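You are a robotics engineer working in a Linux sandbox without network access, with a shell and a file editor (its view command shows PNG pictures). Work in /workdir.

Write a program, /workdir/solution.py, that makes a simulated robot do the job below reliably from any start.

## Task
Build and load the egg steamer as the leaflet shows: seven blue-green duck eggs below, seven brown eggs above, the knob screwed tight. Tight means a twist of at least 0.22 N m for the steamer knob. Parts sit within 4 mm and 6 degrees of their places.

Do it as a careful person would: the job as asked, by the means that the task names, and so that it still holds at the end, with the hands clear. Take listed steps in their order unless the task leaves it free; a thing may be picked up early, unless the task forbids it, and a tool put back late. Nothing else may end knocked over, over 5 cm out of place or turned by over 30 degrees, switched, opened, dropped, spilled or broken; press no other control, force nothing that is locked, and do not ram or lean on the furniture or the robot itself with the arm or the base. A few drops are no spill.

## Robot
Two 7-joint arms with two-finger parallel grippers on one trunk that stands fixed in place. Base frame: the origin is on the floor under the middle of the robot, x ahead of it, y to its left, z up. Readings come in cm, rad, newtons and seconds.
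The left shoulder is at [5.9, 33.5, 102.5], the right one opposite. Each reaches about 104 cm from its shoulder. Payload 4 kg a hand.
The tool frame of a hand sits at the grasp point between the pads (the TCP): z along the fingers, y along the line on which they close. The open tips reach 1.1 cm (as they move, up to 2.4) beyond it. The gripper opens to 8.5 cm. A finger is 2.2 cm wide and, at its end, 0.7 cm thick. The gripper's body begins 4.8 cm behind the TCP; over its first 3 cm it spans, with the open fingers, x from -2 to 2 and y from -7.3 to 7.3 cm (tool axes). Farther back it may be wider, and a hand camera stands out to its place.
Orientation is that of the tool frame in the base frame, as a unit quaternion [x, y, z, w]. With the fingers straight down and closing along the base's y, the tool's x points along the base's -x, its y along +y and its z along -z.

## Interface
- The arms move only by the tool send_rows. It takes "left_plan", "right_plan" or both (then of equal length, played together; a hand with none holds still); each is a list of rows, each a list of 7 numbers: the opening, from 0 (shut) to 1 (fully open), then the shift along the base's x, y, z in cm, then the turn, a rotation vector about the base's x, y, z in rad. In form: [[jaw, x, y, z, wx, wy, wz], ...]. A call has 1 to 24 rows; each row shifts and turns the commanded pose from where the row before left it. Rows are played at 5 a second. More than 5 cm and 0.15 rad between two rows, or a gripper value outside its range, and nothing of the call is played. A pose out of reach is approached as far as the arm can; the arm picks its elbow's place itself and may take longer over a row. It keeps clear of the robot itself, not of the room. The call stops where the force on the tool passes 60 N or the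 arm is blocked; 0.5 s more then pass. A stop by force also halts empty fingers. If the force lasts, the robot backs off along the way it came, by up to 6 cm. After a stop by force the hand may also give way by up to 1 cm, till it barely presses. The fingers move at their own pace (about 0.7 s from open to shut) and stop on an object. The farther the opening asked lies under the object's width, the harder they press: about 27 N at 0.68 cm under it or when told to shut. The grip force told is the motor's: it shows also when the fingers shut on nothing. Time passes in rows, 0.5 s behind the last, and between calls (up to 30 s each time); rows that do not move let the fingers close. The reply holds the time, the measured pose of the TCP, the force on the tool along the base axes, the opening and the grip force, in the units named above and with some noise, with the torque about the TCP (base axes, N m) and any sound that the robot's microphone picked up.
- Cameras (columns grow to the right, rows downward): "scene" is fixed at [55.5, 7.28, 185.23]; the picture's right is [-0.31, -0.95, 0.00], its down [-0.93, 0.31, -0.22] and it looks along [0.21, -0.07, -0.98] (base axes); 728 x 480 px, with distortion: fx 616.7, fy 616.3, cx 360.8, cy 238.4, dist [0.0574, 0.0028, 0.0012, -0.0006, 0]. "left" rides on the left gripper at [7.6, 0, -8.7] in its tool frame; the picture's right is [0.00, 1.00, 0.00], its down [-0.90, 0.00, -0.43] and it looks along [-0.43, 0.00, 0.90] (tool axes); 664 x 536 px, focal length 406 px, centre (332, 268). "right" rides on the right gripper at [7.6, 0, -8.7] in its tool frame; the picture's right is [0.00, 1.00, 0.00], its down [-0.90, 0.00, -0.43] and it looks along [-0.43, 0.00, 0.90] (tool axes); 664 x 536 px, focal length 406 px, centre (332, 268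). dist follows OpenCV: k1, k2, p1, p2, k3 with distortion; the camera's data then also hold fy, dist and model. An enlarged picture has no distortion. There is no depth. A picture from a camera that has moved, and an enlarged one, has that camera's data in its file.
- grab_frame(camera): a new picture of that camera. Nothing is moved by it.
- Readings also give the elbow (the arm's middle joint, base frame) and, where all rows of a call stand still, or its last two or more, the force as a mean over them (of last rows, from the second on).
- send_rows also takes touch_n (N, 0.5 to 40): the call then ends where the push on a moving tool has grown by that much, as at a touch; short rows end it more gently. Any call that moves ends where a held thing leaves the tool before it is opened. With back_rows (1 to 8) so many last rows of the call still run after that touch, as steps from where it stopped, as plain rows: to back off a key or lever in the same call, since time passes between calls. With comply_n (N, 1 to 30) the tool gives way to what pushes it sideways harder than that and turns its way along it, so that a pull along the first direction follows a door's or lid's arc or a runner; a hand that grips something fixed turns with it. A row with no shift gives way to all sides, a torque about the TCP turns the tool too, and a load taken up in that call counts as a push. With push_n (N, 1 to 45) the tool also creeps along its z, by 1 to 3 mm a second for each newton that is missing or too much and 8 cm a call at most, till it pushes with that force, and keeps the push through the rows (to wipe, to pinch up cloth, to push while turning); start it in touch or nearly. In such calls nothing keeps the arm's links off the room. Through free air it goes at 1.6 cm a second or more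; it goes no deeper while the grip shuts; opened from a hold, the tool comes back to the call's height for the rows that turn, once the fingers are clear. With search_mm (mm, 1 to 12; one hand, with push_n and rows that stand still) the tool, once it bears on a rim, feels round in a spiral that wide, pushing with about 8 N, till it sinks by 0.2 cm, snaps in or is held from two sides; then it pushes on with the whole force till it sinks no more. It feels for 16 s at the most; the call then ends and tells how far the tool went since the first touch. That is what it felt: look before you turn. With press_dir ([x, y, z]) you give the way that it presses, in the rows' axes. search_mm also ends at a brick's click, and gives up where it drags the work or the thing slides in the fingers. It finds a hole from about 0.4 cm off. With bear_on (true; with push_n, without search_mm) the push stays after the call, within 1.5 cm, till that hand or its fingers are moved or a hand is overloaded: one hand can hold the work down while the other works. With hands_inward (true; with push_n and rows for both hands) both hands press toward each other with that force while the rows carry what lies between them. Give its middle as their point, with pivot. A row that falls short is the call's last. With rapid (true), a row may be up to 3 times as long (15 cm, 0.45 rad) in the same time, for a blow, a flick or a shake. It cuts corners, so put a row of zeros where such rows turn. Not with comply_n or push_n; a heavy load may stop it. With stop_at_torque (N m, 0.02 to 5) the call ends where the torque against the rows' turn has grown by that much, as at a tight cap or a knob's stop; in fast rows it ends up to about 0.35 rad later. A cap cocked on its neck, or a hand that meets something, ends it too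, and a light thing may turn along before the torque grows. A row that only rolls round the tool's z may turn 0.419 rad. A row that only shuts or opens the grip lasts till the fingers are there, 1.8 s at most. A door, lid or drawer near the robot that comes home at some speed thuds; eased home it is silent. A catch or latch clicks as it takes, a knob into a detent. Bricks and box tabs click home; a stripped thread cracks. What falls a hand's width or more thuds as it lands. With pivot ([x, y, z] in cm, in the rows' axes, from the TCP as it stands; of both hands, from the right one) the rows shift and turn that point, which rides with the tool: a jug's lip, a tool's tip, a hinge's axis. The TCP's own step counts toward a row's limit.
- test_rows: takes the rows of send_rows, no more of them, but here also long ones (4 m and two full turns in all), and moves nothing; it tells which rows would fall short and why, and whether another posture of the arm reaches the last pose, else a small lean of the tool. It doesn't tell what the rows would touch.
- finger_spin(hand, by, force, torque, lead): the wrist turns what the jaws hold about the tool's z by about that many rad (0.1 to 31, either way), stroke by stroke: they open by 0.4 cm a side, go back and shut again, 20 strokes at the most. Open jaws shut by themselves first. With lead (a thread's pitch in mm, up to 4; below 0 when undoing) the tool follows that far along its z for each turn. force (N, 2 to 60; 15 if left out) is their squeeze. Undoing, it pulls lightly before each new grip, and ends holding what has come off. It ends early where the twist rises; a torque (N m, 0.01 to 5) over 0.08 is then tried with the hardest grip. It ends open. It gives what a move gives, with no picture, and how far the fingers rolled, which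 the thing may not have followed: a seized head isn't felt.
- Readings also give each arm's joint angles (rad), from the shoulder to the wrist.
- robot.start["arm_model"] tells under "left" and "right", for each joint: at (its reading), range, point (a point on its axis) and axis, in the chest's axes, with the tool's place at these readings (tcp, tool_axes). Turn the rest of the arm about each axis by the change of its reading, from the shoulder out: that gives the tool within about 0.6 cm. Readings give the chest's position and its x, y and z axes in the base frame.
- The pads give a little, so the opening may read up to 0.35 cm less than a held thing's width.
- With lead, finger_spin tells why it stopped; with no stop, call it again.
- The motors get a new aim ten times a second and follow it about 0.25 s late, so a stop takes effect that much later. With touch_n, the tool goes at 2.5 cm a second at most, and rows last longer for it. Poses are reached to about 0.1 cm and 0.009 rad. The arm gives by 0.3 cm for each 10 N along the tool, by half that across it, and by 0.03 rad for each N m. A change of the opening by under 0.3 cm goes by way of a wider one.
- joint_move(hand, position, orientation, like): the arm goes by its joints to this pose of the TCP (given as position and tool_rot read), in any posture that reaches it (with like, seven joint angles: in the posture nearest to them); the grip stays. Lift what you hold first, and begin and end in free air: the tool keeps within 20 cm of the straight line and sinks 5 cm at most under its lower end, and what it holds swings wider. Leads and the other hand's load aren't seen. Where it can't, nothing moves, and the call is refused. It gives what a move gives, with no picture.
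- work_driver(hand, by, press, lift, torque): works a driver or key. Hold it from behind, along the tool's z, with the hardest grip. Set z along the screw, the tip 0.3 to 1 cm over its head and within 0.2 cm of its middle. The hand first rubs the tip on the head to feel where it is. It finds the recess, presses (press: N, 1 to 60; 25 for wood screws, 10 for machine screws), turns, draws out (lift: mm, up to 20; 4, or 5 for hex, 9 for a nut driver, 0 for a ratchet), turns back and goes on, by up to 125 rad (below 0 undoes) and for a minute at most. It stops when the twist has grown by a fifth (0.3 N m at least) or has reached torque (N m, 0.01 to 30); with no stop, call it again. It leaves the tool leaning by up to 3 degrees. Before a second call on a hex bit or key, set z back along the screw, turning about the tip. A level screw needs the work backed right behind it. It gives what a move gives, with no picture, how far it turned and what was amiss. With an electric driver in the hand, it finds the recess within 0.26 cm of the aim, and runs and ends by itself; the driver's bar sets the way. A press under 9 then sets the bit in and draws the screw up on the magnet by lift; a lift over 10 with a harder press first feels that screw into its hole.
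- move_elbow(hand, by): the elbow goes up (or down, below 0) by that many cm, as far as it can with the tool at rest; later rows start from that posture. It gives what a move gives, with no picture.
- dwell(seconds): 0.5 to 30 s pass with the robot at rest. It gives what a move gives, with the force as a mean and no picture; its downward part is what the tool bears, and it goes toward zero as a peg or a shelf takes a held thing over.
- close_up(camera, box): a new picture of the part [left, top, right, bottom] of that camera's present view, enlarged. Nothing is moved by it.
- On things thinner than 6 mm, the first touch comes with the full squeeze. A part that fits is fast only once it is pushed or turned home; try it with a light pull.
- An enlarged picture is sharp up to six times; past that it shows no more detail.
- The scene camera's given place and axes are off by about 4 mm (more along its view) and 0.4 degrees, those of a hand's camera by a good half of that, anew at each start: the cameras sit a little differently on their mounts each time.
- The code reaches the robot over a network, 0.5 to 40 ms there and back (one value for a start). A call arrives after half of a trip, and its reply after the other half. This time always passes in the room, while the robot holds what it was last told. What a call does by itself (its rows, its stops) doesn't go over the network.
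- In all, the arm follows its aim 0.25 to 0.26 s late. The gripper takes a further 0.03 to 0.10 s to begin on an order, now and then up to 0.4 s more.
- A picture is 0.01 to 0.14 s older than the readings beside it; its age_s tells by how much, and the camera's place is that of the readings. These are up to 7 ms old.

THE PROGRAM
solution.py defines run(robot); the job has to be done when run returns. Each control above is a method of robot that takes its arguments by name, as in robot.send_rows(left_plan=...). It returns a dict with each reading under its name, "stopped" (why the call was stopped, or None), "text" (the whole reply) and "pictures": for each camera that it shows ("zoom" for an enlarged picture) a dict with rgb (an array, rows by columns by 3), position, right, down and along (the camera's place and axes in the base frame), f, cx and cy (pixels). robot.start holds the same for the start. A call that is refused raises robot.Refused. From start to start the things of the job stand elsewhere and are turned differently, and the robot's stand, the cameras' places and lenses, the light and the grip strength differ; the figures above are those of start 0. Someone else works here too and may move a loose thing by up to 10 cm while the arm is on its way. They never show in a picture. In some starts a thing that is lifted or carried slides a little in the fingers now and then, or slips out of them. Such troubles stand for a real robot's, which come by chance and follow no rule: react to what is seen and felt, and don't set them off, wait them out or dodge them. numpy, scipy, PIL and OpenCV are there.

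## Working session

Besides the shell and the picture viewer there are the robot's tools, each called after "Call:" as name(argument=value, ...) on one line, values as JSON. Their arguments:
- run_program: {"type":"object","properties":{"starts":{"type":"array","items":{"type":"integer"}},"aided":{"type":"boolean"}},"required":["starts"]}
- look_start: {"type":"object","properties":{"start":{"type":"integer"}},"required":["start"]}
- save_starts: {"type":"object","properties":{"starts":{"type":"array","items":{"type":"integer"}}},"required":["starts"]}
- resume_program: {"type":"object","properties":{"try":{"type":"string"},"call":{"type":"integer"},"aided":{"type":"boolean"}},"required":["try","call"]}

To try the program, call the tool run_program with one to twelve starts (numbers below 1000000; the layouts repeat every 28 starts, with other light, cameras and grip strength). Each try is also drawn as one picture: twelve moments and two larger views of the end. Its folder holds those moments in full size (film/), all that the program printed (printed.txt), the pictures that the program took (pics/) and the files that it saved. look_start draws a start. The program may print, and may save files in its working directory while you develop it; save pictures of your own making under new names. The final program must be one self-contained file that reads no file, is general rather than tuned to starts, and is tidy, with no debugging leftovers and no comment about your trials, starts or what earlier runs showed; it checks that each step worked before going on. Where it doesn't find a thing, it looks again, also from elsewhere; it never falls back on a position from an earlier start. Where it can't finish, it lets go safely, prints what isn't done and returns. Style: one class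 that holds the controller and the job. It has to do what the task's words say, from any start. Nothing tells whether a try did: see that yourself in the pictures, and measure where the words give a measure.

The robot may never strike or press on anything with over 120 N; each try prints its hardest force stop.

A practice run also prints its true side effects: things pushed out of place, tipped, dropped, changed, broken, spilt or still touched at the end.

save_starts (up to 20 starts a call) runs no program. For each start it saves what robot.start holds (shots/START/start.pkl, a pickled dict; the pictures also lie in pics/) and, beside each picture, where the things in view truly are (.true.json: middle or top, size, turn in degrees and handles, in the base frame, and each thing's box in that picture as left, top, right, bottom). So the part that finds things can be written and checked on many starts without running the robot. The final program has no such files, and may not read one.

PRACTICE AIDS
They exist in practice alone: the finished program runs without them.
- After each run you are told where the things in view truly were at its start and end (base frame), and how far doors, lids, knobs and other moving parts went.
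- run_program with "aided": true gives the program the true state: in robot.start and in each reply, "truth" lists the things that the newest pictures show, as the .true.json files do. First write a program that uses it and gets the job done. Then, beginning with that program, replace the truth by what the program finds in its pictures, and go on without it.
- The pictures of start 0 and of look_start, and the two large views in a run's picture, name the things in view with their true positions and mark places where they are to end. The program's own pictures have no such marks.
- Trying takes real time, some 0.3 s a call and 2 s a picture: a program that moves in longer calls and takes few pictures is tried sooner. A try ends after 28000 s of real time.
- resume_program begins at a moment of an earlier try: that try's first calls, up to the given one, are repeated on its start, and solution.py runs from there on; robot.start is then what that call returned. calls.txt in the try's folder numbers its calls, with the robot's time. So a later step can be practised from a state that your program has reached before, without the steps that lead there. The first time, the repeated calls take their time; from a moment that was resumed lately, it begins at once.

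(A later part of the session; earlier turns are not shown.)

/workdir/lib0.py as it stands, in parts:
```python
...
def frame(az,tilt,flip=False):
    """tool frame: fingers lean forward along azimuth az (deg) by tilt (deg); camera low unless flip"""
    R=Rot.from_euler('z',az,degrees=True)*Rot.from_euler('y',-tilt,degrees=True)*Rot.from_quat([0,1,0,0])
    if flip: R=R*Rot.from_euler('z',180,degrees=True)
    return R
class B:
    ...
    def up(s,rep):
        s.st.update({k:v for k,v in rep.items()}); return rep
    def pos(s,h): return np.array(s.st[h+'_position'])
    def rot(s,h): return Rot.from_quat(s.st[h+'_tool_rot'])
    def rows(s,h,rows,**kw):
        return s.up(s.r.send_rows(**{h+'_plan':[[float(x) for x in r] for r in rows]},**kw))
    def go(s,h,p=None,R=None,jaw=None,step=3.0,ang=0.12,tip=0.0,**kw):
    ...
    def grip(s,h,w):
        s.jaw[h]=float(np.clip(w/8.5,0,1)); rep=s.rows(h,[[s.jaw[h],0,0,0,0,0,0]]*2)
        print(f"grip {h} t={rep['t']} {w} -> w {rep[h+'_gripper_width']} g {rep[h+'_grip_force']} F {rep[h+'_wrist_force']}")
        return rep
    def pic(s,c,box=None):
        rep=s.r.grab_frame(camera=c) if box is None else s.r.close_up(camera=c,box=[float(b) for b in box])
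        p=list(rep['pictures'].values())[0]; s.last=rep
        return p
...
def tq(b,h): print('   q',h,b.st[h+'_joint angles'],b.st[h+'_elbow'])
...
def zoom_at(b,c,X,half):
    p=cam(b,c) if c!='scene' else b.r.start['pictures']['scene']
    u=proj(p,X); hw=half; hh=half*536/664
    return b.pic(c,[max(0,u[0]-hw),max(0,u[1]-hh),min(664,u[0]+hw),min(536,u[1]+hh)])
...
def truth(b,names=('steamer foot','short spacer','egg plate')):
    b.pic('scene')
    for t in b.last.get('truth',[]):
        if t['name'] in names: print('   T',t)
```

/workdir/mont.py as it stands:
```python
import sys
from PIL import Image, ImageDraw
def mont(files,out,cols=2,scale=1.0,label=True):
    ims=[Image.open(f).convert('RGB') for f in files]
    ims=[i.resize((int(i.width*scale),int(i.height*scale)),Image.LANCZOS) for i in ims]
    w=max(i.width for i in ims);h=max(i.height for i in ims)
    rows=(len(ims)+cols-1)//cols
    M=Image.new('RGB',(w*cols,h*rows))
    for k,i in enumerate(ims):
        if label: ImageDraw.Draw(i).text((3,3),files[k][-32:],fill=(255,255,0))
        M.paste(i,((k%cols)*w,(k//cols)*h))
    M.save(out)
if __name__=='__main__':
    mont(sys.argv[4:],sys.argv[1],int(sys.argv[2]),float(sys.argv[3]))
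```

View /workdir/tmp/a.png

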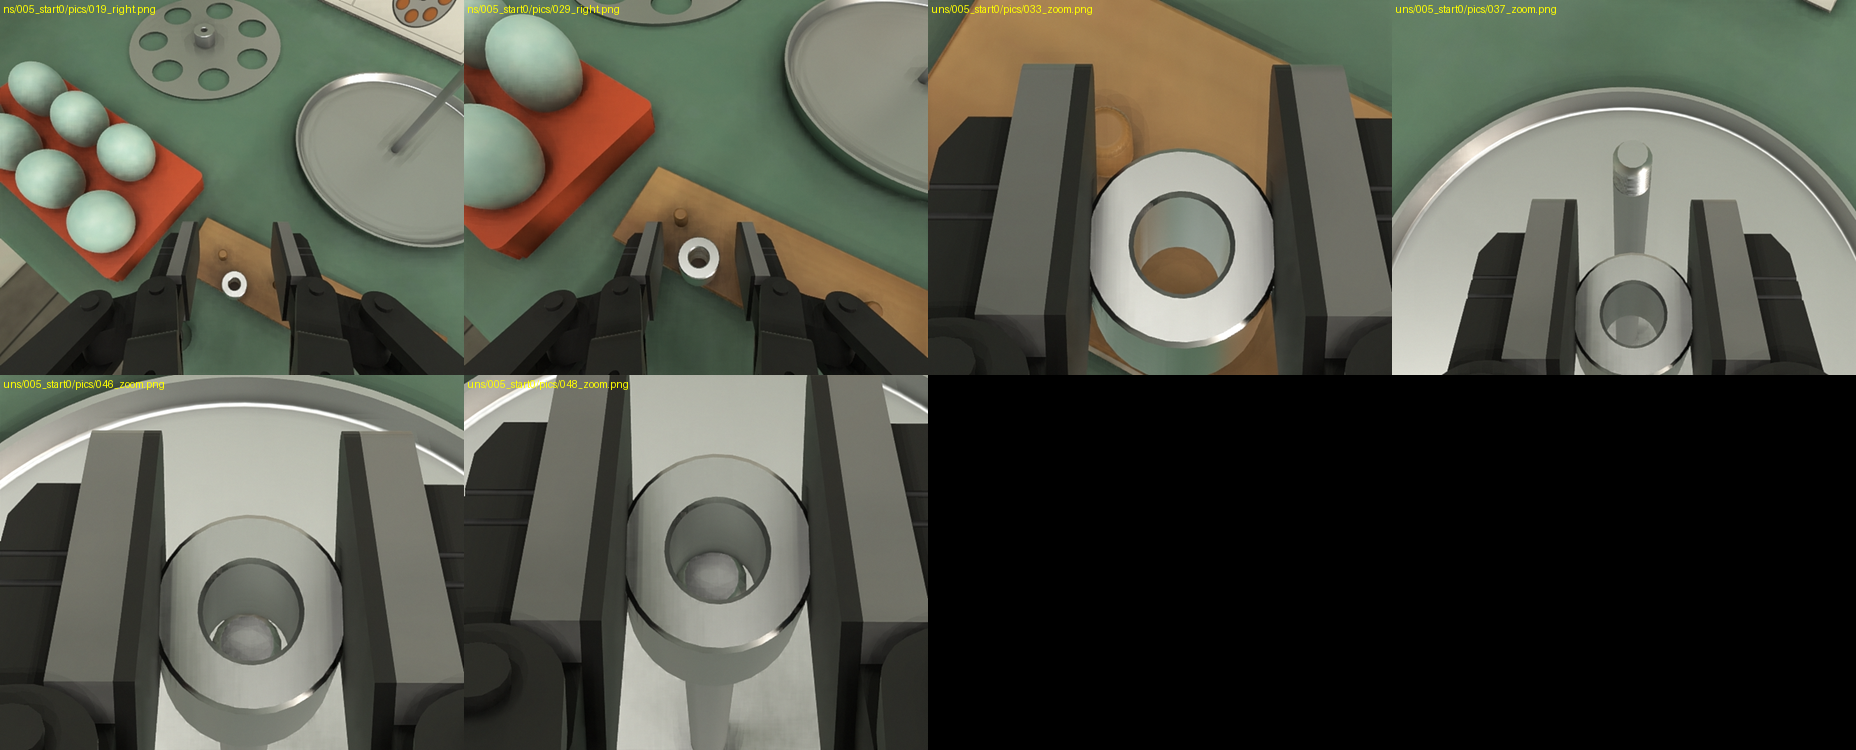

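```bash
cd /workdir; tail -8 runs/005_start0/calls.txt; cat > e1.py <<'EOF'
def run(robot):
    b=B(robot); t=time.time(); h='right'; d=1.2; b.jaw[h]=1.2/8.5; j=b.jaw[h]
    def show(s): print(s,b.st['t'],b.pos(h),b.rot(h).as_quat(),b.st[h+'_wrist_force'])
    show('start')
    b.rows(h,[[j,0,0,1,0,0,0]]); show('up')
    for k in range(4): b.rows(h,[[j,0,0,0,0,0,0]]); show('zero')
    for k in range(5): b.rows(h,[[j,0.03,0,0,0,0,0]]); show('+x.03')
    for k in range(5): b.rows(h,[[j,-0.03,0,0,0,0,0]]); show('-x.03')
    for k in range(3):
        b.rows(h,[[j,0,0,0.5,0,0,0]]); show('up')
        b.rows(h,[[j,0,0,-0.5,0,0,0]]); show('dn')
    r=b.rows(h,[[j,0,0,-0.25,0,0,0]]*6,touch_n=2); show('touch'); print(r['stopped'])
    r=b.rows(h,[[j,0,0,0,0,0,0]]*3,push_n=4,search_mm=3,press_dir=[0,0,-1]); show('search'); print(r['stopped']); print(r['text'].split('chest axes')[1])
    truth(b)
    R=b.rot(h); p=b.pos(h)+R.apply([0,0,d])
    for z in (88,84,80,75.5):
        if z>p[2]: continue
        r=b.go(h,[p[0],p[1],z],R,tip=d,step=0.5,touch_n=4); tq(b,h)
        if r['stopped']: break
    b.pic(h)
    truth(b)
    print(time.time()-t)
EOF
cat lib0.py e1.py > solution.py
```

```text
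34 45.0 s dwell
35 45.8 s send_rows
36 46.8 s dwell
37 47.6 s send_rows
38 47.6 s close_up
39 48.9 s send_rows
40 48.9 s close_up
41 49.0 s grab_frame
```

Call:
resume_program(try="runs/005_start0", call=39, aided=true)

```text
start 0: the program ran to its end; ended at 82 s after 29 calls; force stops 0; side effects: er short is still touched; picture: runs/006_start0/film.png
truly, at the start (base frame, cm): steamer foot middle [85.1, 2.9, 83.1], turned -99.0 degrees; short spacer middle [64.8, 8.6, 75.9], turned -87.0 degrees; duck egg middle [63.1, 38.2, 77.8], turned 7.0 degrees; duck egg middle [62.9, 32.0, 77.8], turned -11.0 degrees; duck egg middle [62.7, 25.8, 77.8], turned 7.0 degrees; duck egg middle [62.5, 19.6, 77.8], turned 22.0 degrees; duck egg middle [68.6, 34.9, 77.9], turned 5.0 degrees; duck egg middle [68.4, 28.7, 77.8], turned 178.0 degrees; duck egg middle [68.2, 22.5, 77.9], turned -8.0 degrees; egg plate middle [87.5, 29.3, 75.0], turned 8.0 degrees; long spacer middle [70.0, -10.2, 76.7], turned 82.0 degrees; hen egg middle [63.0, -20.5, 77.4], turned 86.0 degrees; hen egg middle [62.5, -26.7, 77.5], turned -47.0 degrees; hen egg middle [62.1, -32.9, 77.5], turned 39.0 degrees; hen egg middle [61.7, -39.1, 77.4], turned -151.0 degrees; hen egg middle [68.3, -24.0, 77.5], turned 16.0 degrees
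truly, at the end (base frame, cm): steamer foot middle [85.1, 2.9, 83.1], turned -99.0 degrees; short spacer middle [85.1, 3.0, 75.9], turned -91.0 degrees; duck egg middle [63.1, 38.2, 77.8], turned 7.0 degrees; duck egg middle [62.9, 32.0, 77.8], turned -11.0 degrees; duck egg middle [62.7, 25.8, 77.8], turned 7.0 degrees; duck egg middle [62.5, 19.6, 77.8], turned 22.0 degrees; duck egg middle [68.6, 34.9, 77.9], turned 5.0 degrees; duck egg middle [68.4, 28.7, 77.8], turned 178.0 degrees; duck egg middle [68.2, 22.5, 77.9], turned -8.0 degrees; egg plate middle [87.5, 29.3, 75.0], turned 8.0 degrees; hen egg middle [63.0, -20.5, 77.4], turned 86.0 degrees; hen egg middle [62.5, -26.7, 77.5], turned -47.0 degrees; hen egg middle [62.1, -32.9, 77.5], turned 39.0 degrees; hen egg middle [61.7, -39.1, 77.4], turned -151.0 degrees; hen egg middle [68.3, -24.0, 77.5], turned 16.0 degrees; hen egg middle [67.9, -30.2, 77.4], turned 176.0 degrees
  2.43 96.54] [ 0.878  0.196  0.426 -0.096] [0.9, 0.3, 0.3]
up 60.8 [84.2   2.45 97.14] [ 0.878  0.196  0.426 -0.096] [0.1, 0.2, -1.3]
dn 61.5 [84.21  2.42 96.49] [ 0.878  0.196  0.426 -0.096] [-0.2, 0.9, 0.1]
up 62.3 [84.21  2.4  97.12] [ 0.878  0.196  0.426 -0.096] [0.1, 0.3, -0.4]
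dn 63.0 [84.21  2.41 96.51] [ 0.878  0.196  0.426 -0.096] [-1.0, -0.6, -0.1]
up 63.8 [84.16  2.44 97.07] [ 0.878  0.196  0.425 -0.096] [0.4, -0.7, -0.8]
dn 64.7 [84.09  2.45 96.53] [ 0.878  0.196  0.426 -0.096] [-0.5, 0.9, 0.0]
touch 66.5 [84.26  2.49 95.66] [ 0.877  0.195  0.428 -0.097] [1.1, 0.1, 0.4]
stopped in row 6 (right hand): the force on the tool changed by as much as was asked; the commanded pose now lies on the row's line, as far along as the tool got
search 75.5 [84.38  2.59 87.66] [ 0.877  0.195  0.428 -0.096] [-0.2, -0.6, -0.6]
None
: [[1.0, 0.0, 0.0], [0.0, 1.0, 0.0], [0.0, 0.0, 1.0]]
   T {'name': 'steamer foot', 'centre': [85.1, 2.9, 83.1], 'size': [20.4, 20.4, 18.3], 'yaw': -99.0, 'tilt': 0, 'foot_top_z': [74.0, 92.3]}
   T {'name': 'short spacer', 'centre': [85.1, 3.0, 85.4], 'size': [1.9, 1.9, 2.2], 'yaw': -94.0, 'tilt': 1, 'foot_top_z': [84.3, 86.5]}
   T {'name': 'egg plate', 'centre': [87.5, 29.3, 75.0], 'size': [19.6, 19.6, 2.0], 'yaw': 8.0, 'tilt': 0, 'foot_top_z': [74.0, 76.0]}
go right t=77.3 to [85.236  2.993 84.   ] err [ 0.01  -0.04  -0.088] 0.00 F [0.2, 0.0, 0.7] w 1.8 g 21.4 stop None
   q right [0.401, 1.066, -0.035, 1.162, 0.223, 0.005, -0.188] [40.1, -18.86, 122.87]
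go right t=79.5 to [85.236  2.993 80.   ] err [-0.016 -0.008  0.012] 0.44 F [-0.1, 0.1, -0.2] w 1.8 g 16.4 stop None
   q right [0.429, 1.127, 0.014, 1.162, 0.201, -0.058, -0.204] [40.9, -17.48, 120.62]
go right t=81.7 to [85.236  2.993 75.5  ] err [-0.017  0.021  1.926] 0.34 F [-0.2, -1.3, 0.6] w 1.8 g 15.9 stop stopped in row 8 (right hand): the force on the tool changed by as much as was asked; the commanded pose now lies on the row's line, as far along as the tool got
   q right [0.422, 1.175, 0.007, 1.157, 0.202, -0.105, -0.199] [41.45, -17.76, 118.73]
   T {'name': 'steamer foot', 'centre': [85.1, 2.9, 83.1], 'size': [20.4, 20.4, 18.3], 'yaw': -99.0, 'tilt': 0, 'foot_top_z': [74.0, 92.3]}
   T {'name': 'short spacer', 'centre': [85.1, 3.0, 75.9], 'size': [1.9, 1.9, 2.2], 'yaw': -91.0, 'tilt': 0, 'foot_top_z': [74.8, 77.0]}
   T {'name': 'egg plate', 'centre': [87.5, 29.3, 75.0], 'size': [19.6, 19.6, 2.0], 'yaw': 8.0, 'tilt': 0, 'foot_top_z': [74.0, 76.0]}
55.685062885284424
```

```bash
cd /workdir; R=$(ls -d runs/* | tail -1); head -28 $R/printed.txt
```

```text
start 48.8 [84.24  2.45 95.66] [ 0.876  0.195  0.43  -0.097] [0.6, -0.3, 1.0]
up 49.5 [84.24  2.43 96.51] [ 0.878  0.196  0.426 -0.097] [0.6, 0.3, -0.2]
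zero 50.3 [84.24  2.43 96.55] [ 0.878  0.196  0.426 -0.096] [0.4, 0.0, -0.1]
zero 51.0 [84.24  2.43 96.56] [ 0.878  0.196  0.426 -0.096] [0.4, 0.7, 0.1]
zero 51.8 [84.24  2.44 96.55] [ 0.878  0.196  0.426 -0.096] [0.2, -0.5, -0.2]
zero 52.5 [84.24  2.43 96.55] [ 0.878  0.196  0.426 -0.096] [0.4, -0.3, -0.5]
+x.03 53.3 [84.24  2.43 96.55] [ 0.878  0.196  0.426 -0.096] [0.1, -0.5, 0.2]
+x.03 54.0 [84.24  2.43 96.55] [ 0.878  0.196  0.426 -0.096] [0.0, -0.9, -0.4]
+x.03 54.8 [84.34  2.42 96.56] [ 0.878  0.196  0.426 -0.096] [-0.6, -0.7, 0.2]
+x.03 55.5 [84.33  2.43 96.56] [ 0.878  0.196  0.426 -0.096] [-0.4, -0.1, -0.4]
+x.03 56.3 [84.33  2.43 96.57] [ 0.878  0.196  0.426 -0.096] [0.7, 0.2, 0.1]
-x.03 57.0 [84.33  2.43 96.56] [ 0.878  0.196  0.426 -0.096] [-0.6, 0.2, 0.2]
-x.03 57.8 [84.33  2.43 96.56] [ 0.878  0.196  0.426 -0.096] [0.0, -0.6, -0.2]
-x.03 58.5 [84.27  2.55 96.52] [ 0.878  0.196  0.426 -0.096] [0.2, 0.5, 0.6]
-x.03 59.3 [84.28  2.55 96.54] [ 0.878  0.196  0.426 -0.096] [0.1, -0.1, 0.1]
-x.03 60.0 [84.26  2.43 96.54] [ 0.878  0.196  0.426 -0.096] [0.9, 0.3, 0.3]
up 60.8 [84.2   2.45 97.14] [ 0.878  0.196  0.426 -0.096] [0.1, 0.2, -1.3]
dn 61.5 [84.21  2.42 96.49] [ 0.878  0.196  0.426 -0.096] [-0.2, 0.9, 0.1]
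up 62.3 [84.21  2.4  97.12] [ 0.878  0.196  0.426 -0.096] [0.1, 0.3, -0.4]
dn 63.0 [84.21  2.41 96.51] [ 0.878  0.196  0.426 -0.096] [-1.0, -0.6, -0.1]
up 63.8 [84.16  2.44 97.07] [ 0.878  0.196  0.425 -0.096] [0.4, -0.7, -0.8]
dn 64.7 [84.09  2.45 96.53] [ 0.878  0.196  0.426 -0.096] [-0.5, 0.9, 0.0]
touch 66.5 [84.26  2.49 95.66] [ 0.877  0.195  0.428 -0.097] [1.1, 0.1, 0.4]
stopped in row 6 (right hand): the force on the tool changed by as much as was asked; the commanded pose now lies on the row's line, as far along as the tool got
search 75.5 [84.38  2.59 87.66] [ 0.877  0.195  0.428 -0.096] [-0.2, -0.6, -0.6]
None
: [[1.0, 0.0, 0.0], [0.0, 1.0, 0.0], [0.0, 0.0, 1.0]]
   T {'name': 'steamer foot', 'centre': [85.1, 2.9, 83.1], 'size': [20.4, 20.4, 18.3], 'yaw': -99.0, 'tilt': 0, 'foot_top_z': [74.0, 92.3]}
```

```bash
cd /workdir; cat > vis0.py <<'EOF'
import numpy as np, cv2, json
from scipy.spatial.transform import Rotation as Rot
from scipy.optimize import least_squares
np.set_printoptions(precision=3,suppress=True,linewidth=170)
def load(f):
    j=json.load(open(f[:-4]+'.json')); rgb=cv2.imread(f)[...,::-1].copy()
    return dict(rgb=rgb,pos=np.array(j['position']),axes=Rot.from_matrix(np.array([j['right'],j['down'],j['along']]).T).as_matrix() if np.linalg.det(np.array([j['right'],j['down'],j['along']]))>0 else None,f=j['f'],c=np.array([j['cx'],j['cy']]))
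def project(v,P):
    l=(P-v['pos'])@v['axes']; return v['c']+v['f']*l[...,:2]/l[...,2:]
def back(v,uv,z):
    d=np.concatenate([(np.array(uv,float)-v['c'])/v['f'],np.ones(np.shape(uv)[:-1]+(1,))],-1)@v['axes'].T
    return v['pos']+d*((z-v['pos'][2])/d[...,2:])
def rect(v,c,z,half,S):
    u=np.arange(-half,half,1/S); U,V=np.meshgrid(u,u)
    P=np.stack([c[0]-V,c[1]-U,z+0*U],-1); m=project(v,P).astype('f4')
    return cv2.remap(v['rgb'],m[...,0],m[...,1],cv2.INTER_LINEAR)
EOF
python3 - <<'EOF'
from vis0 import *
v=load('runs/002_start0/pics/010_zoom.png')
rgb=v['rgb'].astype(int)
m=((rgb[...,1]-rgb[...,0])<14).astype('u1')
cs,h=cv2.findContours(m,cv2.RETR_CCOMP,cv2.CHAIN_APPROX_NONE)
C=[]
for c in cs:
    if len(c)<150: continue
    P=back(v,c[:,0,:]+0.5,74.3)[:,:2]
    A=np.c_[2*P,np.ones(len(P))]; s=np.linalg.lstsq(A,(P**2).sum(1),rcond=None)[0]
    r=np.sqrt(s[2]+s[0]**2+s[1]**2); print(s[:2],r); C.append((s[:2],r))
c=[a for a,r in C if 9<r<10.5][0]
print([round(float(np.linalg.norm(a-c)),3) for a,r in C])
v=load('runs/002_start0/pics/000_scene.png')
for uv in[(170,219),(202,212),(225,234),(223,266),(197,283),(166,277),(153,248)]:
    p=back(v,uv,74.3); print(p,np.degrees(np.arctan2(p[1]-29.3,p[0]-87.5))%(360/7))
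v=load('runs/002_start0/pics/008_zoom.png')
print('knob',back(v,(493,157),76.8),back(v,(451,157),76.8),back(v,(535,157),76.8))
print('sleeve',back(v,(220,483),78.5),back(v,(193,483),78.5))
print('short',back(v,(218,342),77),'pegs',[back(v,u,75.6) for u in[(156,327),(266,273),(376,219)]])
print('board',[back(v,u,74.8) for u in[(66,306),(520,85),(574,190),(118,414)]])
EOF
```

```text
[ 98.024 -25.582] 9.775123347136237
[ 92.016 -22.444] 1.844640722874691
[ 91.837 -28.324] 1.8487101823929755
[ 96.725 -18.935] 1.8629753011269667
[ 96.324 -32.134] 1.8583179732733905
[102.404 -20.428] 1.8565612019269953
[102.073 -31.001] 1.852187399013435
[104.785 -25.775] 1.8472657102255565
[0.0, 6.778, 6.768, 6.773, 6.769, 6.764, 6.764, 6.764]
[94.013 31.845 74.3  ] 21.3390790751169
[93.444 25.852 74.3  ] 21.309420138253774
[88.038 22.916 74.3  ] 17.670639545485713
[82.365 24.875 74.3  ] 15.043375904654923
[80.83  30.192 74.3  ] 18.10110604247801
[83.669 35.257 74.3  ] 19.88408027416527
[89.654 36.186 74.3  ] 21.197612678288337
knob [68.44  -4.257 76.8  ] [68.977 -2.639 76.8  ] [67.903 -5.876 76.8  ]
sleeve [59.502 10.202 78.5  ] [59.833 11.199 78.5  ]
short [64.841  8.625 77.   ] pegs [array([66.326, 10.84 , 75.6  ]), array([66.998,  5.936, 75.6  ]), array([67.677,  0.988, 75.6  ])]
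board [array([68.375, 14.098, 74.8  ]), array([71.177, -6.526, 74.8  ]), array([66.332, -7.191, 74.8  ]), array([63.551, 13.383, 74.8  ])]
```

```bash
cd /workdir; cat > vis1.py <<'EOF'
import numpy as np, cv2, json
from scipy.spatial.transform import Rotation as Rot
from scipy.optimize import least_squares
np.set_printoptions(precision=3,suppress=True,linewidth=170)
UP=np.array([0,0,1.])
def unit(v): return v/np.maximum(np.linalg.norm(v,axis=-1,keepdims=True),1e-9)
def mkview(j,rgb=None):
    rgb=j['rgb'] if rgb is None else rgb
    img=cv2.GaussianBlur(np.log(rgb.astype('f4')+25),(0,0),0.8)
    return dict(rgb=rgb,img=img,pos=np.array(j['position'],float),axes=Rot.from_matrix(np.array([j['right'],j['down'],j['along']]).T).as_matrix(),f=j['f'],c=np.array([j['cx'],j['cy']])-0.5)
def load(f): return mkview(json.load(open(f[:-4]+'.json')),cv2.imread(f)[...,::-1].copy())
def mounted(v,m): return dict(v,pos=v['pos']+v['axes']@m[:3],axes=v['axes']@Rot.from_rotvec(m[3:]).as_matrix())
def project(v,P):
    l=(P-v['pos'])@v['axes']; return v['c']+v['f']*l[...,:2]/l[...,2:]
def back(v,uv,z):
    d=np.concatenate([(np.array(uv,float)-v['c'])/v['f'],np.ones(np.shape(uv)[:-1]+(1,))],-1)@v['axes'].T
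    return v['pos']+d*((z-v['pos'][2])/d[...,2:])
def arc(c,a,r,eye,lo,hi,n):
    u=unit((eye-c)-((eye-c)@a)*a); w=np.cross(a,u)
    t=np.radians(lo+(hi-lo)*(np.arange(n)+0.5)/n)[:,None]
    return c+r*(np.cos(t)*u+np.sin(t)*w),np.cos(t)*w-np.sin(t)*u
def flanks(c,a,r,h0,h1,eye,n):
    d=(eye-c)-((eye-c)@a)*a; u=unit(d); w=np.cross(a,u); k=min(r/np.linalg.norm(d),0.99)
    h=(h0+(h1-h0)*(np.arange(n)+0.5)/n)[:,None]
    P=np.vstack([c+h*a+r*(k*u+s*np.sqrt(1-k*k)*w) for s in(1,-1)])
    return P,np.tile(a,(2*n,1))
def join(L): return np.vstack([l[0] for l in L]),np.vstack([l[1] for l in L])
def plate(c,a,yaw,eye,th=0.3,R=9.8,rc=6.8,rh=1.85):
    u=unit(np.array([1.,0,0])-a[0]*a); w=np.cross(a,u); top=c+th*a
    L=[arc(top,a,R,eye,95,265,60)]
    for k in range(7):
        t=yaw+k*2*np.pi/7; L.append(arc(top+rc*(np.cos(t)*u+np.sin(t)*w),a,rh,eye,-85,85,20))
    return join(L)
def edges(v,P,T,reach):
    uv=project(v,P); t=unit(project(v,P+0.01*T)-uv); n=np.c_[t[:,1],-t[:,0]]
    L=int(np.ceil(reach))+2; s=np.arange(-L,L+0.1,0.5)
    prof=0
    for o in(-1.5,0,1.5):
        m=(uv[:,None]+s[None,:,None]*n[:,None]+o*t[:,None]).astype('f4')
        prof=prof+cv2.remap(v['img'],m[...,0],m[...,1],cv2.INTER_LINEAR,borderMode=cv2.BORDER_REPLICATE)/3
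    g=np.linalg.norm(prof[:,2:]-prof[:,:-2],axis=2); s=s[1:-1]
    peak=(g[:,1:-1]>=g[:,2:])&(g[:,1:-1]>=g[:,:-2])
    k=np.argmax(np.sqrt(g[:,1:-1])*peak*np.exp(-0.5*(s[1:-1]/reach)**2),axis=1)+1; i=np.arange(len(k))
    a,b,c=g[i,k-1],g[i,k],g[i,k+1]
    off=s[k]+0.25*np.clip((a-c)/np.minimum(a-2*b+c,-1e-9),-1,1)
    H,W=v['img'].shape[:2]
    w=b**2/(b**2+0.02**2)*((uv>2).all(1)&(uv[:,0]<W-3)&(uv[:,1]<H-3))
    return uv+off[:,None]*n,n,w
def fit(model,x,reaches,prior=None):
    """model(x) -> list of (view,P,T)"""
    x=np.array(x,float)
    for reach in reaches:
        E=[edges(v,P,T,reach) for v,P,T in model(x)]
        def res(x):
            r=np.concatenate([((project(v,P)-e)*n).sum(1)*w for (v,P,T),(e,n,w) in zip(model(x),E)])
            return r if prior is None else np.r_[r,prior(x)]
        s=least_squares(res,x,loss='cauchy',f_scale=max(0.5,reach/4),x_scale='jac',max_nfev=15); x=s.x
    w=np.concatenate([e[2] for e in E]); r=s.fun[:len(w)][w>0.3]
    return x,np.median(np.abs(r)),np.mean(np.abs(r)<1)
def draw(v,P,S=1):
    im=cv2.resize(v['rgb'],None,fx=S,fy=S)
    for u in project(v,P): cv2.circle(im,tuple(np.round(((u+0.5)*S-0.5)*16).astype(int)),12,(255,0,255),-1,cv2.LINE_AA,4)
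    return im
EOF
python3 - <<'EOF'
from vis1 import *
import time
v=load('runs/005_start0/pics/019_right.png'); t=time.time()
x=fit(lambda x:[(v,*plate(np.r_[x[:2],74],UP,x[2],v['pos']))],[87.5,29.3,np.radians(19)],[8,4,2]); print(x,np.degrees(x[0][2]),time.time()-t)
v=load('runs/002_start0/pics/010_zoom.png')
x=fit(lambda x:[(v,*plate(np.r_[x[:2],74],UP,x[2],v['pos'],0.3,*x[3:]))],[98,-25.6,0,9.8,6.8,1.85],[8,4,2]); print(x,np.degrees(x[0][2]),time.time()-t)
EOF
```

```text
(array([87.246, 28.613,  0.356]), np.float64(0.6910394778964567), np.float64(0.7666666666666667)) 20.404740202446572 0.10441398620605469
(array([ 98.059, -25.621,  -0.031,   9.764,   6.774,   1.882]), np.float64(0.03673919456259039), np.float64(1.0)) -1.7704731786447574 0.2655525207519531
```

```bash
cd /workdir; tail -3 runs/006_start0/calls.txt; cat >> lib0.py <<'EOF'
def look(b,h,X,az,tilt,dist,up=10,jaw=None):
    R=frame(az,tilt,True); a=np.radians(25.5-up)
    ray=R.apply([-np.sin(a),0,np.cos(a)])
    b.go(h,np.array(X)-dist*ray-R.apply([7.6,0,-8.7]),R,jaw=jaw,step=4,ang=0.14)
    b.rows(h,[[b.jaw[h],0,0,0,0,0,0]])
EOF
cat > e1.py <<'EOF'
def run(robot):
    b=B(robot); t=time.time(); h='right'; d=1.2; b.jaw[h]=1.2/8.5
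    R=b.rot(h); b.grip(h,3.2)
    b.go(h,b.pos(h)-R.apply([0,0,6]))
    b.pic(h)
    b.go(h,[65,-15,100],frame(10,45,True),jaw=1)
    M={}
    for h,X,yaw,az0 in(('right',[98.05,-25.6,74],-0.03,5),('left',[87.5,29.3,74],0.35,-3)):
        V=[]
        for daz,tilt,dist in((0,35,32),(35,55,28),(-35,55,28),(0,70,26)):
            look(b,h,X,az0+daz,tilt,dist,jaw=1); tq(b,h)
            V.append(mkview(b.pic(h)))
        def model(x):
            W=[mounted(v,x[4:]) for v in V]
            return [(v,*plate(x[:3],UP,x[3],v['pos'])) for v in W]
        x,e,g=fit(model,np.r_[X,yaw,np.zeros(6)],[14,8,4,2,2],prior=lambda x:x[4:]/np.r_[[.5]*3,[.01]*3])
        print(h,x[:7],np.degrees(x[7:]),e,g); M[h]=x
        if h=='right': b.go(h,[55,-30,100],frame(0,30,True))
    pickle.dump(M,open('M.pkl','wb'))
    h='left'; c=M[h][:2]; R=frame(-3,52,True); d=1.3
    g=np.r_[c,76.0]
    b.go(h,g+[0,0,4],R,tip=d,jaw=4/8.5); b.pic(h)
    r=b.go(h,g,R,tip=d,step=0.5,touch_n=4)
    b.grip(h,0); zoom_at(b,h,g,70)
    b.go(h,g+[0,0,3],R,tip=d,step=1); b.up(robot.dwell(seconds=1)); print(b.st['left_wrist_force'],b.st['left_wrist_torque'])
    truth(b)
    b.go(h,g+[0,0,20],R,tip=d)
    R=frame(-21,52,True); top=np.array([85.1,2.92,92.3+2.0])
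    b.go(h,top+[0,0,1],R,tip=d,step=2.5); tq(b,h)
    b.go(h,top+[0,0,1],R,tip=d)
    zoom_at(b,h,top+[0,0,1],70); b.pic(h)
    truth(b)
    r=b.go(h,top+[0,0,-2],R,tip=d,step=0.3,touch_n=2)
    if r['stopped']:
        j=0;r=b.rows(h,[[j,0,0,0,0,0,0]]*3,push_n=4,search_mm=3,press_dir=[0,0,-1]); print(r['t'],r['stopped'],b.pos(h))
    truth(b)
    R=b.rot(h); p=b.pos(h)+R.apply([0,0,d])
    if p[2]>93.5: return
    r=b.go(h,[p[0],p[1],78],R,tip=d,step=0.5,touch_n=4); tq(b,h)
    b.pic(h)
    truth(b)
    b.grip(h,4)
    b.go(h,b.pos(h)-R.apply([0,0,8]))
    b.pic(h)
    truth(b)
    print(time.time()-t)
EOF
cat lib0.py vis1.py e1.py > solution.py
```

```text
66 81.7 s send_rows
67 81.7 s grab_frame
68 81.8 s grab_frame
```

Call:
resume_program(try="runs/006_start0", call=66, aided=true)

```text
start 0: the program ran to its end; ended at 151 s after 46 calls; force stops 0; side effects: er base is still touched; picture: runs/007_start0/film.png
truly, at the start (base frame, cm): steamer foot middle [85.1, 2.9, 83.1], turned -99.0 degrees; short spacer middle [64.8, 8.6, 75.9], turned -87.0 degrees; duck egg middle [63.1, 38.2, 77.8], turned 7.0 degrees; duck egg middle [62.9, 32.0, 77.8], turned -11.0 degrees; duck egg middle [62.7, 25.8, 77.8], turned 7.0 degrees; duck egg middle [62.5, 19.6, 77.8], turned 22.0 degrees; duck egg middle [68.6, 34.9, 77.9], turned 5.0 degrees; duck egg middle [68.4, 28.7, 77.8], turned 178.0 degrees; duck egg middle [68.2, 22.5, 77.9], turned -8.0 degrees; egg plate middle [87.5, 29.3, 75.0], turned 8.0 degrees; long spacer middle [70.0, -10.2, 76.7], turned 82.0 degrees; hen egg middle [63.0, -20.5, 77.4], turned 86.0 degrees; hen egg middle [62.5, -26.7, 77.5], turned -47.0 degrees; hen egg middle [62.1, -32.9, 77.5], turned 39.0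 degrees; hen egg middle [61.7, -39.1, 77.4], turned -151.0 degrees; hen egg middle [68.3, -24.0, 77.5], turned 16.0 degrees
truly, at the end (base frame, cm): steamer foot middle [85.1, 2.9, 83.1], turned -99.0 degrees; short spacer middle [85.1, 3.0, 75.9], turned -93.0 degrees; duck egg middle [74.4, 32.8, 77.9], turned 120.0 degrees; duck egg middle [72.9, 26.8, 77.9], turned 140.0 degrees; duck egg middle [71.3, 20.9, 77.8], turned -129.0 degrees; duck egg middle [69.8, 14.8, 77.8], turned 53.0 degrees; duck egg middle [78.9, 28.7, 77.9], turned -67.0 degrees; duck egg middle [77.5, 22.5, 77.8], turned -24.0 degrees; duck egg middle [76.0, 16.5, 77.9], turned -94.0 degrees; egg plate middle [92.2, 28.4, 75.0], turned 9.0 degrees; long spacer middle [70.0, -10.5, 76.7], turned 81.0 degrees; hen egg middle [62.3, -20.8, 77.4], turned 155.0 degrees; hen egg middle [61.8, -27.0, 77.5], turned 148.0 degrees; hen egg middle [61.3, -33.1, 77.5], turned -162.0 degrees; hen egg middle [60.8, -39.3, 77.4], turned -142.0 degrees; hen egg middle [67.7, -24.4, 77.5], turned 83.0 degrees
.51 g 0.0 stop None
   q left [0.12, 1.014, 0.166, 2.063, 0.094, -1.115, -0.143] [41.41, 29.02, 124.69]
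left [87.611 29.301 73.979  0.358  0.146  0.186 -0.218] [-0.263  0.154 -0.114] 0.1287177274619426 1.0
go left t=121.6 to [87.611 29.301 80.   ] err [-0.754 -0.915 -2.589] 2.27 F [-3.0, 0.1, 3.8] w 4.09 g 0.2 stop None
go left t=122.8 to [87.611 29.301 76.   ] err [-0.489 -0.756  1.325] 1.63 F [1.2, 1.0, 0.9] w 4.09 g 0.0 stop stopped in row 3 (left hand): the force on the tool changed by as much as was asked; the commanded pose now lies on the row's line, as far along as the tool got
grip left t=124.3 0 -> w 0.02 g 17.6 F [1.6, -0.6, 0.9]
go left t=125.3 to [87.611 29.301 79.   ] err [-0.013  0.028  0.036] 0.40 F [-0.2, -0.6, 0.1] w 0.02 g 17.8 stop None
[-0.6, 0.7, -0.4] [0.03, 0.02, -0.04]
   T {'name': 'steamer foot', 'centre': [85.1, 2.9, 83.1], 'size': [20.4, 20.4, 18.3], 'yaw': -99.0, 'tilt': 0, 'foot_top_z': [74.0, 92.3]}
   T {'name': 'short spacer', 'centre': [85.1, 3.0, 75.9], 'size': [1.9, 1.9, 2.2], 'yaw': -93.0, 'tilt': 0, 'foot_top_z': [74.8, 77.0]}
   T {'name': 'egg plate', 'centre': [92.2, 28.4, 75.0], 'size': [19.6, 19.6, 2.0], 'yaw': 9.0, 'tilt': 0, 'foot_top_z': [74.0, 76.0]}
go left t=128.7 to [87.611 29.301 96.   ] err [ 0.049  0.016 -0.093] 0.43 F [0.3, -0.2, -0.5] w 0.02 g 17.9 stop None
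go left t=131.4 to [85.1   2.92 95.3 ] err [ 0.113 -0.002  0.175] 0.46 F [-0.3, 0.2, 0.1] w 0.02 g 18.4 stop None
   q left [0.339, 0.852, -0.047, 1.218, 0.188, 0.159, -0.162] [35.73, 23.03, 130.22]
go left t=132.2 to [85.1   2.92 95.3 ] err [-0.107 -0.107 -0.135] 0.36 F [-1.1, -0.4, 0.6] w 0.02 g 18.1 stop None
   T {'name': 'steamer foot', 'centre': [85.1, 2.9, 83.1], 'size': [20.4, 20.4, 18.3], 'yaw': -99.0, 'tilt': 0, 'foot_top_z': [74.0, 92.3]}
   T {'name': 'egg plate', 'centre': [92.2, 28.4, 75.0], 'size': [19.6, 19.6, 2.0], 'yaw': 9.0, 'tilt': 0, 'foot_top_z': [74.0, 76.0]}
go left t=134.2 to [85.1   2.92 92.3 ] err [-0.148  0.051  1.525] 0.34 F [0.1, -0.2, 0.7] w 0.02 g 17.0 stop stopped in row 7 (left hand): the force on the tool changed by as much as was asked; the commanded pose now lies on the row's line, as far along as the tool got
151.4 None [84.3   3.56 94.62]
   T {'name': 'steamer foot', 'centre': [85.1, 2.9, 83.1], 'size': [20.4, 20.4, 18.3], 'yaw': -99.0, 'tilt': 0, 'foot_top_z': [74.0, 92.3]}
   T {'name': 'egg plate', 'centre': [92.2, 28.4, 75.0], 'size': [19.6, 19.6, 2.0], 'yaw': 9.0, 'tilt': 0, 'foot_top_z': [74.0, 76.0]}
```

```bash
cd /workdir; R=$(ls -d runs/* | tail -1); cat $R/printed.txt | grep -v "^go .*stop None" | cut -c1-200| head -24; ls $R/pics/*.png | wc -l;  python3 mont.py tmp/a.png 4 0.7 $(ls $R/pics/*.png | grep -v scene | tail -n 15)
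```

```text
grip right t=82.7 3.2 -> w 3.19 g 0.0 F [-0.1, 0.3, 0.7]
   q right [0.077, 0.901, -0.002, 1.016, 0.0, 0.613, 0.01] [38.8, -31.13, 128.73]
   q right [-0.654, 1.361, -1.025, 1.023, 0.199, 0.503, 1.101] [38.16, -58.83, 111.83]
   q right [0.929, 1.518, 1.496, 1.103, -1.009, 0.654, -0.6] [32.16, 0.39, 104.13]
   q right [0.086, 1.147, 0.019, 1.691, 0.01, -0.915, -0.023] [44.16, -30.04, 119.88]
right [ 98.158 -25.73   74.018  -0.028  -0.107  -0.39   -0.275] [-0.139 -0.269 -0.304] 0.1113240196516126 1.0
   q left [0.028, 0.667, -0.016, 1.496, 0.009, 0.368, 0.005] [31.9, 32.97, 135.6]
   q left [1.044, 1.211, 1.079, 1.564, -0.347, 0.248, -0.934] [26.23, -0.95, 116.8]
   q left [-0.18, 0.983, 0.386, 1.531, 1.433, -1.045, -0.857] [40.66, 39.76, 125.83]
   q left [0.12, 1.014, 0.166, 2.063, 0.094, -1.115, -0.143] [41.41, 29.02, 124.69]
left [87.611 29.301 73.979  0.358  0.146  0.186 -0.218] [-0.263  0.154 -0.114] 0.1287177274619426 1.0
go left t=122.8 to [87.611 29.301 76.   ] err [-0.489 -0.756  1.325] 1.63 F [1.2, 1.0, 0.9] w 4.09 g 0.0 stop stopped in row 3 (left hand): the force on the tool changed by as much as was asked; the c
grip left t=124.3 0 -> w 0.02 g 17.6 F [1.6, -0.6, 0.9]
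[-0.6, 0.7, -0.4] [0.03, 0.02, -0.04]
   T {'name': 'steamer foot', 'centre': [85.1, 2.9, 83.1], 'size': [20.4, 20.4, 18.3], 'yaw': -99.0, 'tilt': 0, 'foot_top_z': [74.0, 92.3]}
   T {'name': 'short spacer', 'centre': [85.1, 3.0, 75.9], 'size': [1.9, 1.9, 2.2], 'yaw': -93.0, 'tilt': 0, 'foot_top_z': [74.8, 77.0]}
   T {'name': 'egg plate', 'centre': [92.2, 28.4, 75.0], 'size': [19.6, 19.6, 2.0], 'yaw': 9.0, 'tilt': 0, 'foot_top_z': [74.0, 76.0]}
   q left [0.339, 0.852, -0.047, 1.218, 0.188, 0.159, -0.162] [35.73, 23.03, 130.22]
   T {'name': 'steamer foot', 'centre': [85.1, 2.9, 83.1], 'size': [20.4, 20.4, 18.3], 'yaw': -99.0, 'tilt': 0, 'foot_top_z': [74.0, 92.3]}
   T {'name': 'egg plate', 'centre': [92.2, 28.4, 75.0], 'size': [19.6, 19.6, 2.0], 'yaw': 9.0, 'tilt': 0, 'foot_top_z': [74.0, 76.0]}
go left t=134.2 to [85.1   2.92 92.3 ] err [-0.148  0.051  1.525] 0.34 F [0.1, -0.2, 0.7] w 0.02 g 17.0 stop stopped in row 7 (left hand): the force on the tool changed by as much as was asked; the co
151.4 None [84.3   3.56 94.62]
   T {'name': 'steamer foot', 'centre': [85.1, 2.9, 83.1], 'size': [20.4, 20.4, 18.3], 'yaw': -99.0, 'tilt': 0, 'foot_top_z': [74.0, 92.3]}
   T {'name': 'egg plate', 'centre': [92.2, 28.4, 75.0], 'size': [19.6, 19.6, 2.0], 'yaw': 9.0, 'tilt': 0, 'foot_top_z': [74.0, 76.0]}
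16
```

View /workdir/tmp/a.png

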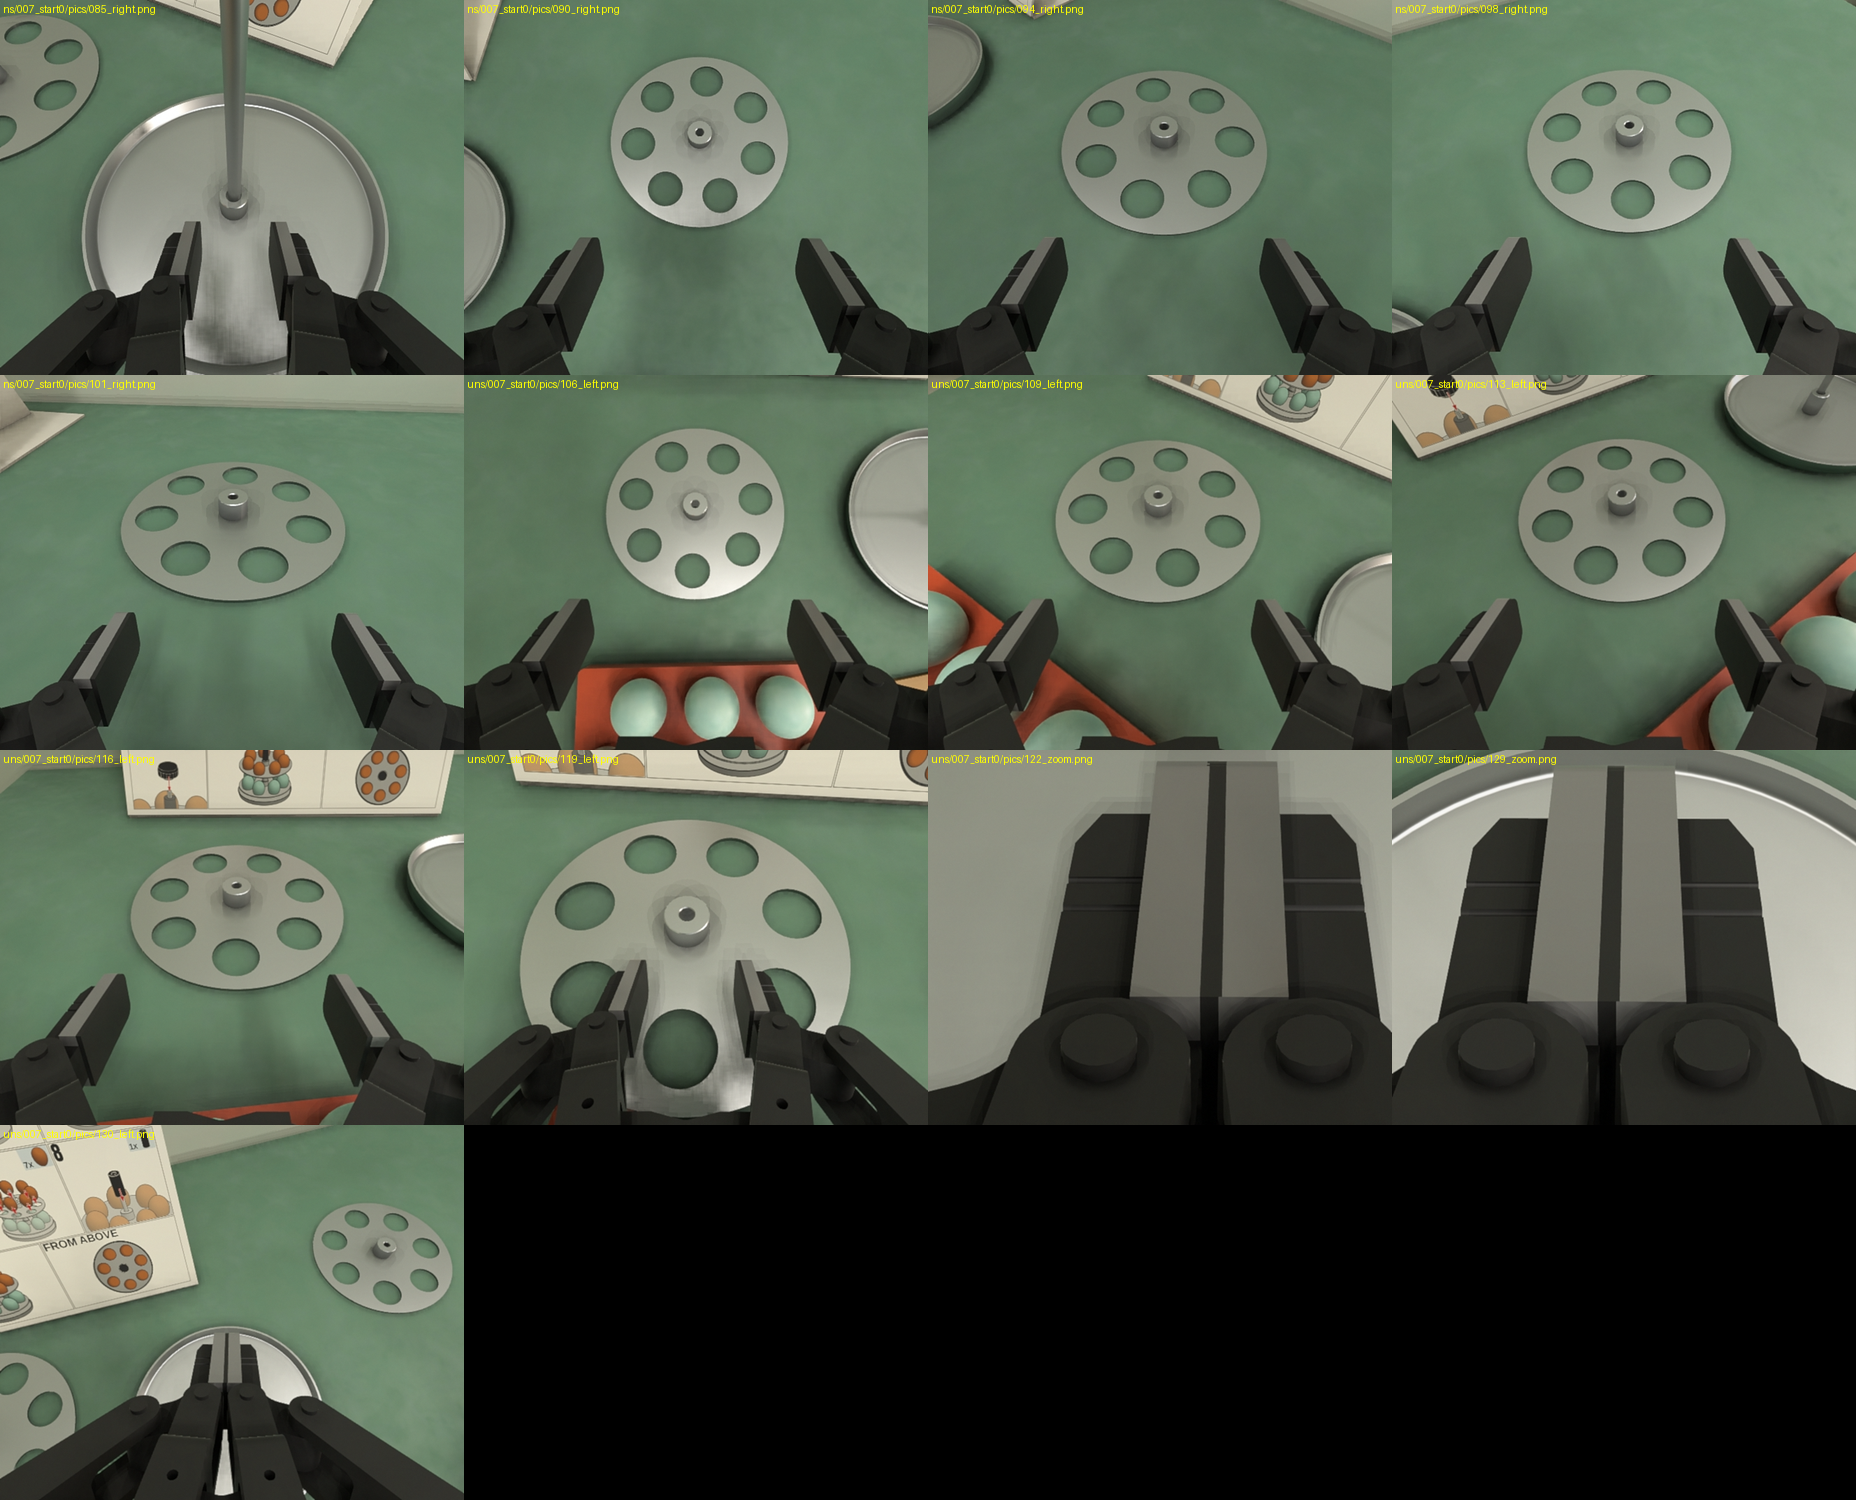

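```bash
cd /workdir; python3 - <<'EOF'
from vis1 import *
import glob,pickle
R='runs/007_start0/pics/'
for h,ids,X in(('right',['090','094','098','101'],[98.15,-25.7,74,-0.028]),('left',['106','109','113','116'],[87.6,29.3,74,.358])):
  for sel in (ids,ids[:3]):
    V=[load(R+f'{i}_{h}.png') for i in sel]
    def model(x):
        W=[mounted(v,x[4:10]) for v in V]
        return [(v,*plate(x[:3],UP,x[3],v['pos'],0.3,*x[10:])) for v in W]
    x,e,g=fit(model,np.r_[X,np.zeros(6),9.8,6.8,1.85],[10,5,2,2],prior=lambda x:x[4:10]/np.r_[[.5]*3,[.01]*3])
    print(h,x[:7],np.degrees(x[7:10]),x[10:],e,g)
    if h=='right':
        v=mounted(load('runs/005_start0/pics/019_right.png'),x[4:10])
        print('  plate1 by right',fit(lambda y:[(v,*plate(y[:3],UP,y[3],v['pos'],0.3,*x[10:]))],[87.5,29.3,74,np.radians(19)],[8,4,2]))
EOF
```

```text
right [ 98.161 -25.73   73.986  -0.028  -0.104  -0.339  -0.043] [-0.03  -0.272 -0.309] [9.733 6.748 1.86 ] 0.061162354947201764 1.0
  plate1 by right (array([87.423, 29.232, 74.013,  0.362]), np.float64(0.03999414395171595), np.float64(1.0))
right [ 98.163 -25.729  74.015  -0.028  -0.099  -0.353  -0.047] [-0.027 -0.275 -0.344] [9.726 6.743 1.859] 0.054858995997692686 1.0
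  plate1 by right (array([87.408, 29.229, 74.041,  0.362]), np.float64(0.03945538105203292), np.float64(1.0))
left [87.61  29.302 73.936  0.358  0.148  0.305 -0.298] [-0.145  0.152 -0.133] [9.847 6.828 1.879] 0.08768479497836049 1.0
left [87.612 29.302 73.909  0.356  0.102  0.283 -0.014] [-0.103  0.215  0.   ] [9.763 6.765 1.859] 0.07347343714136007 1.0
```

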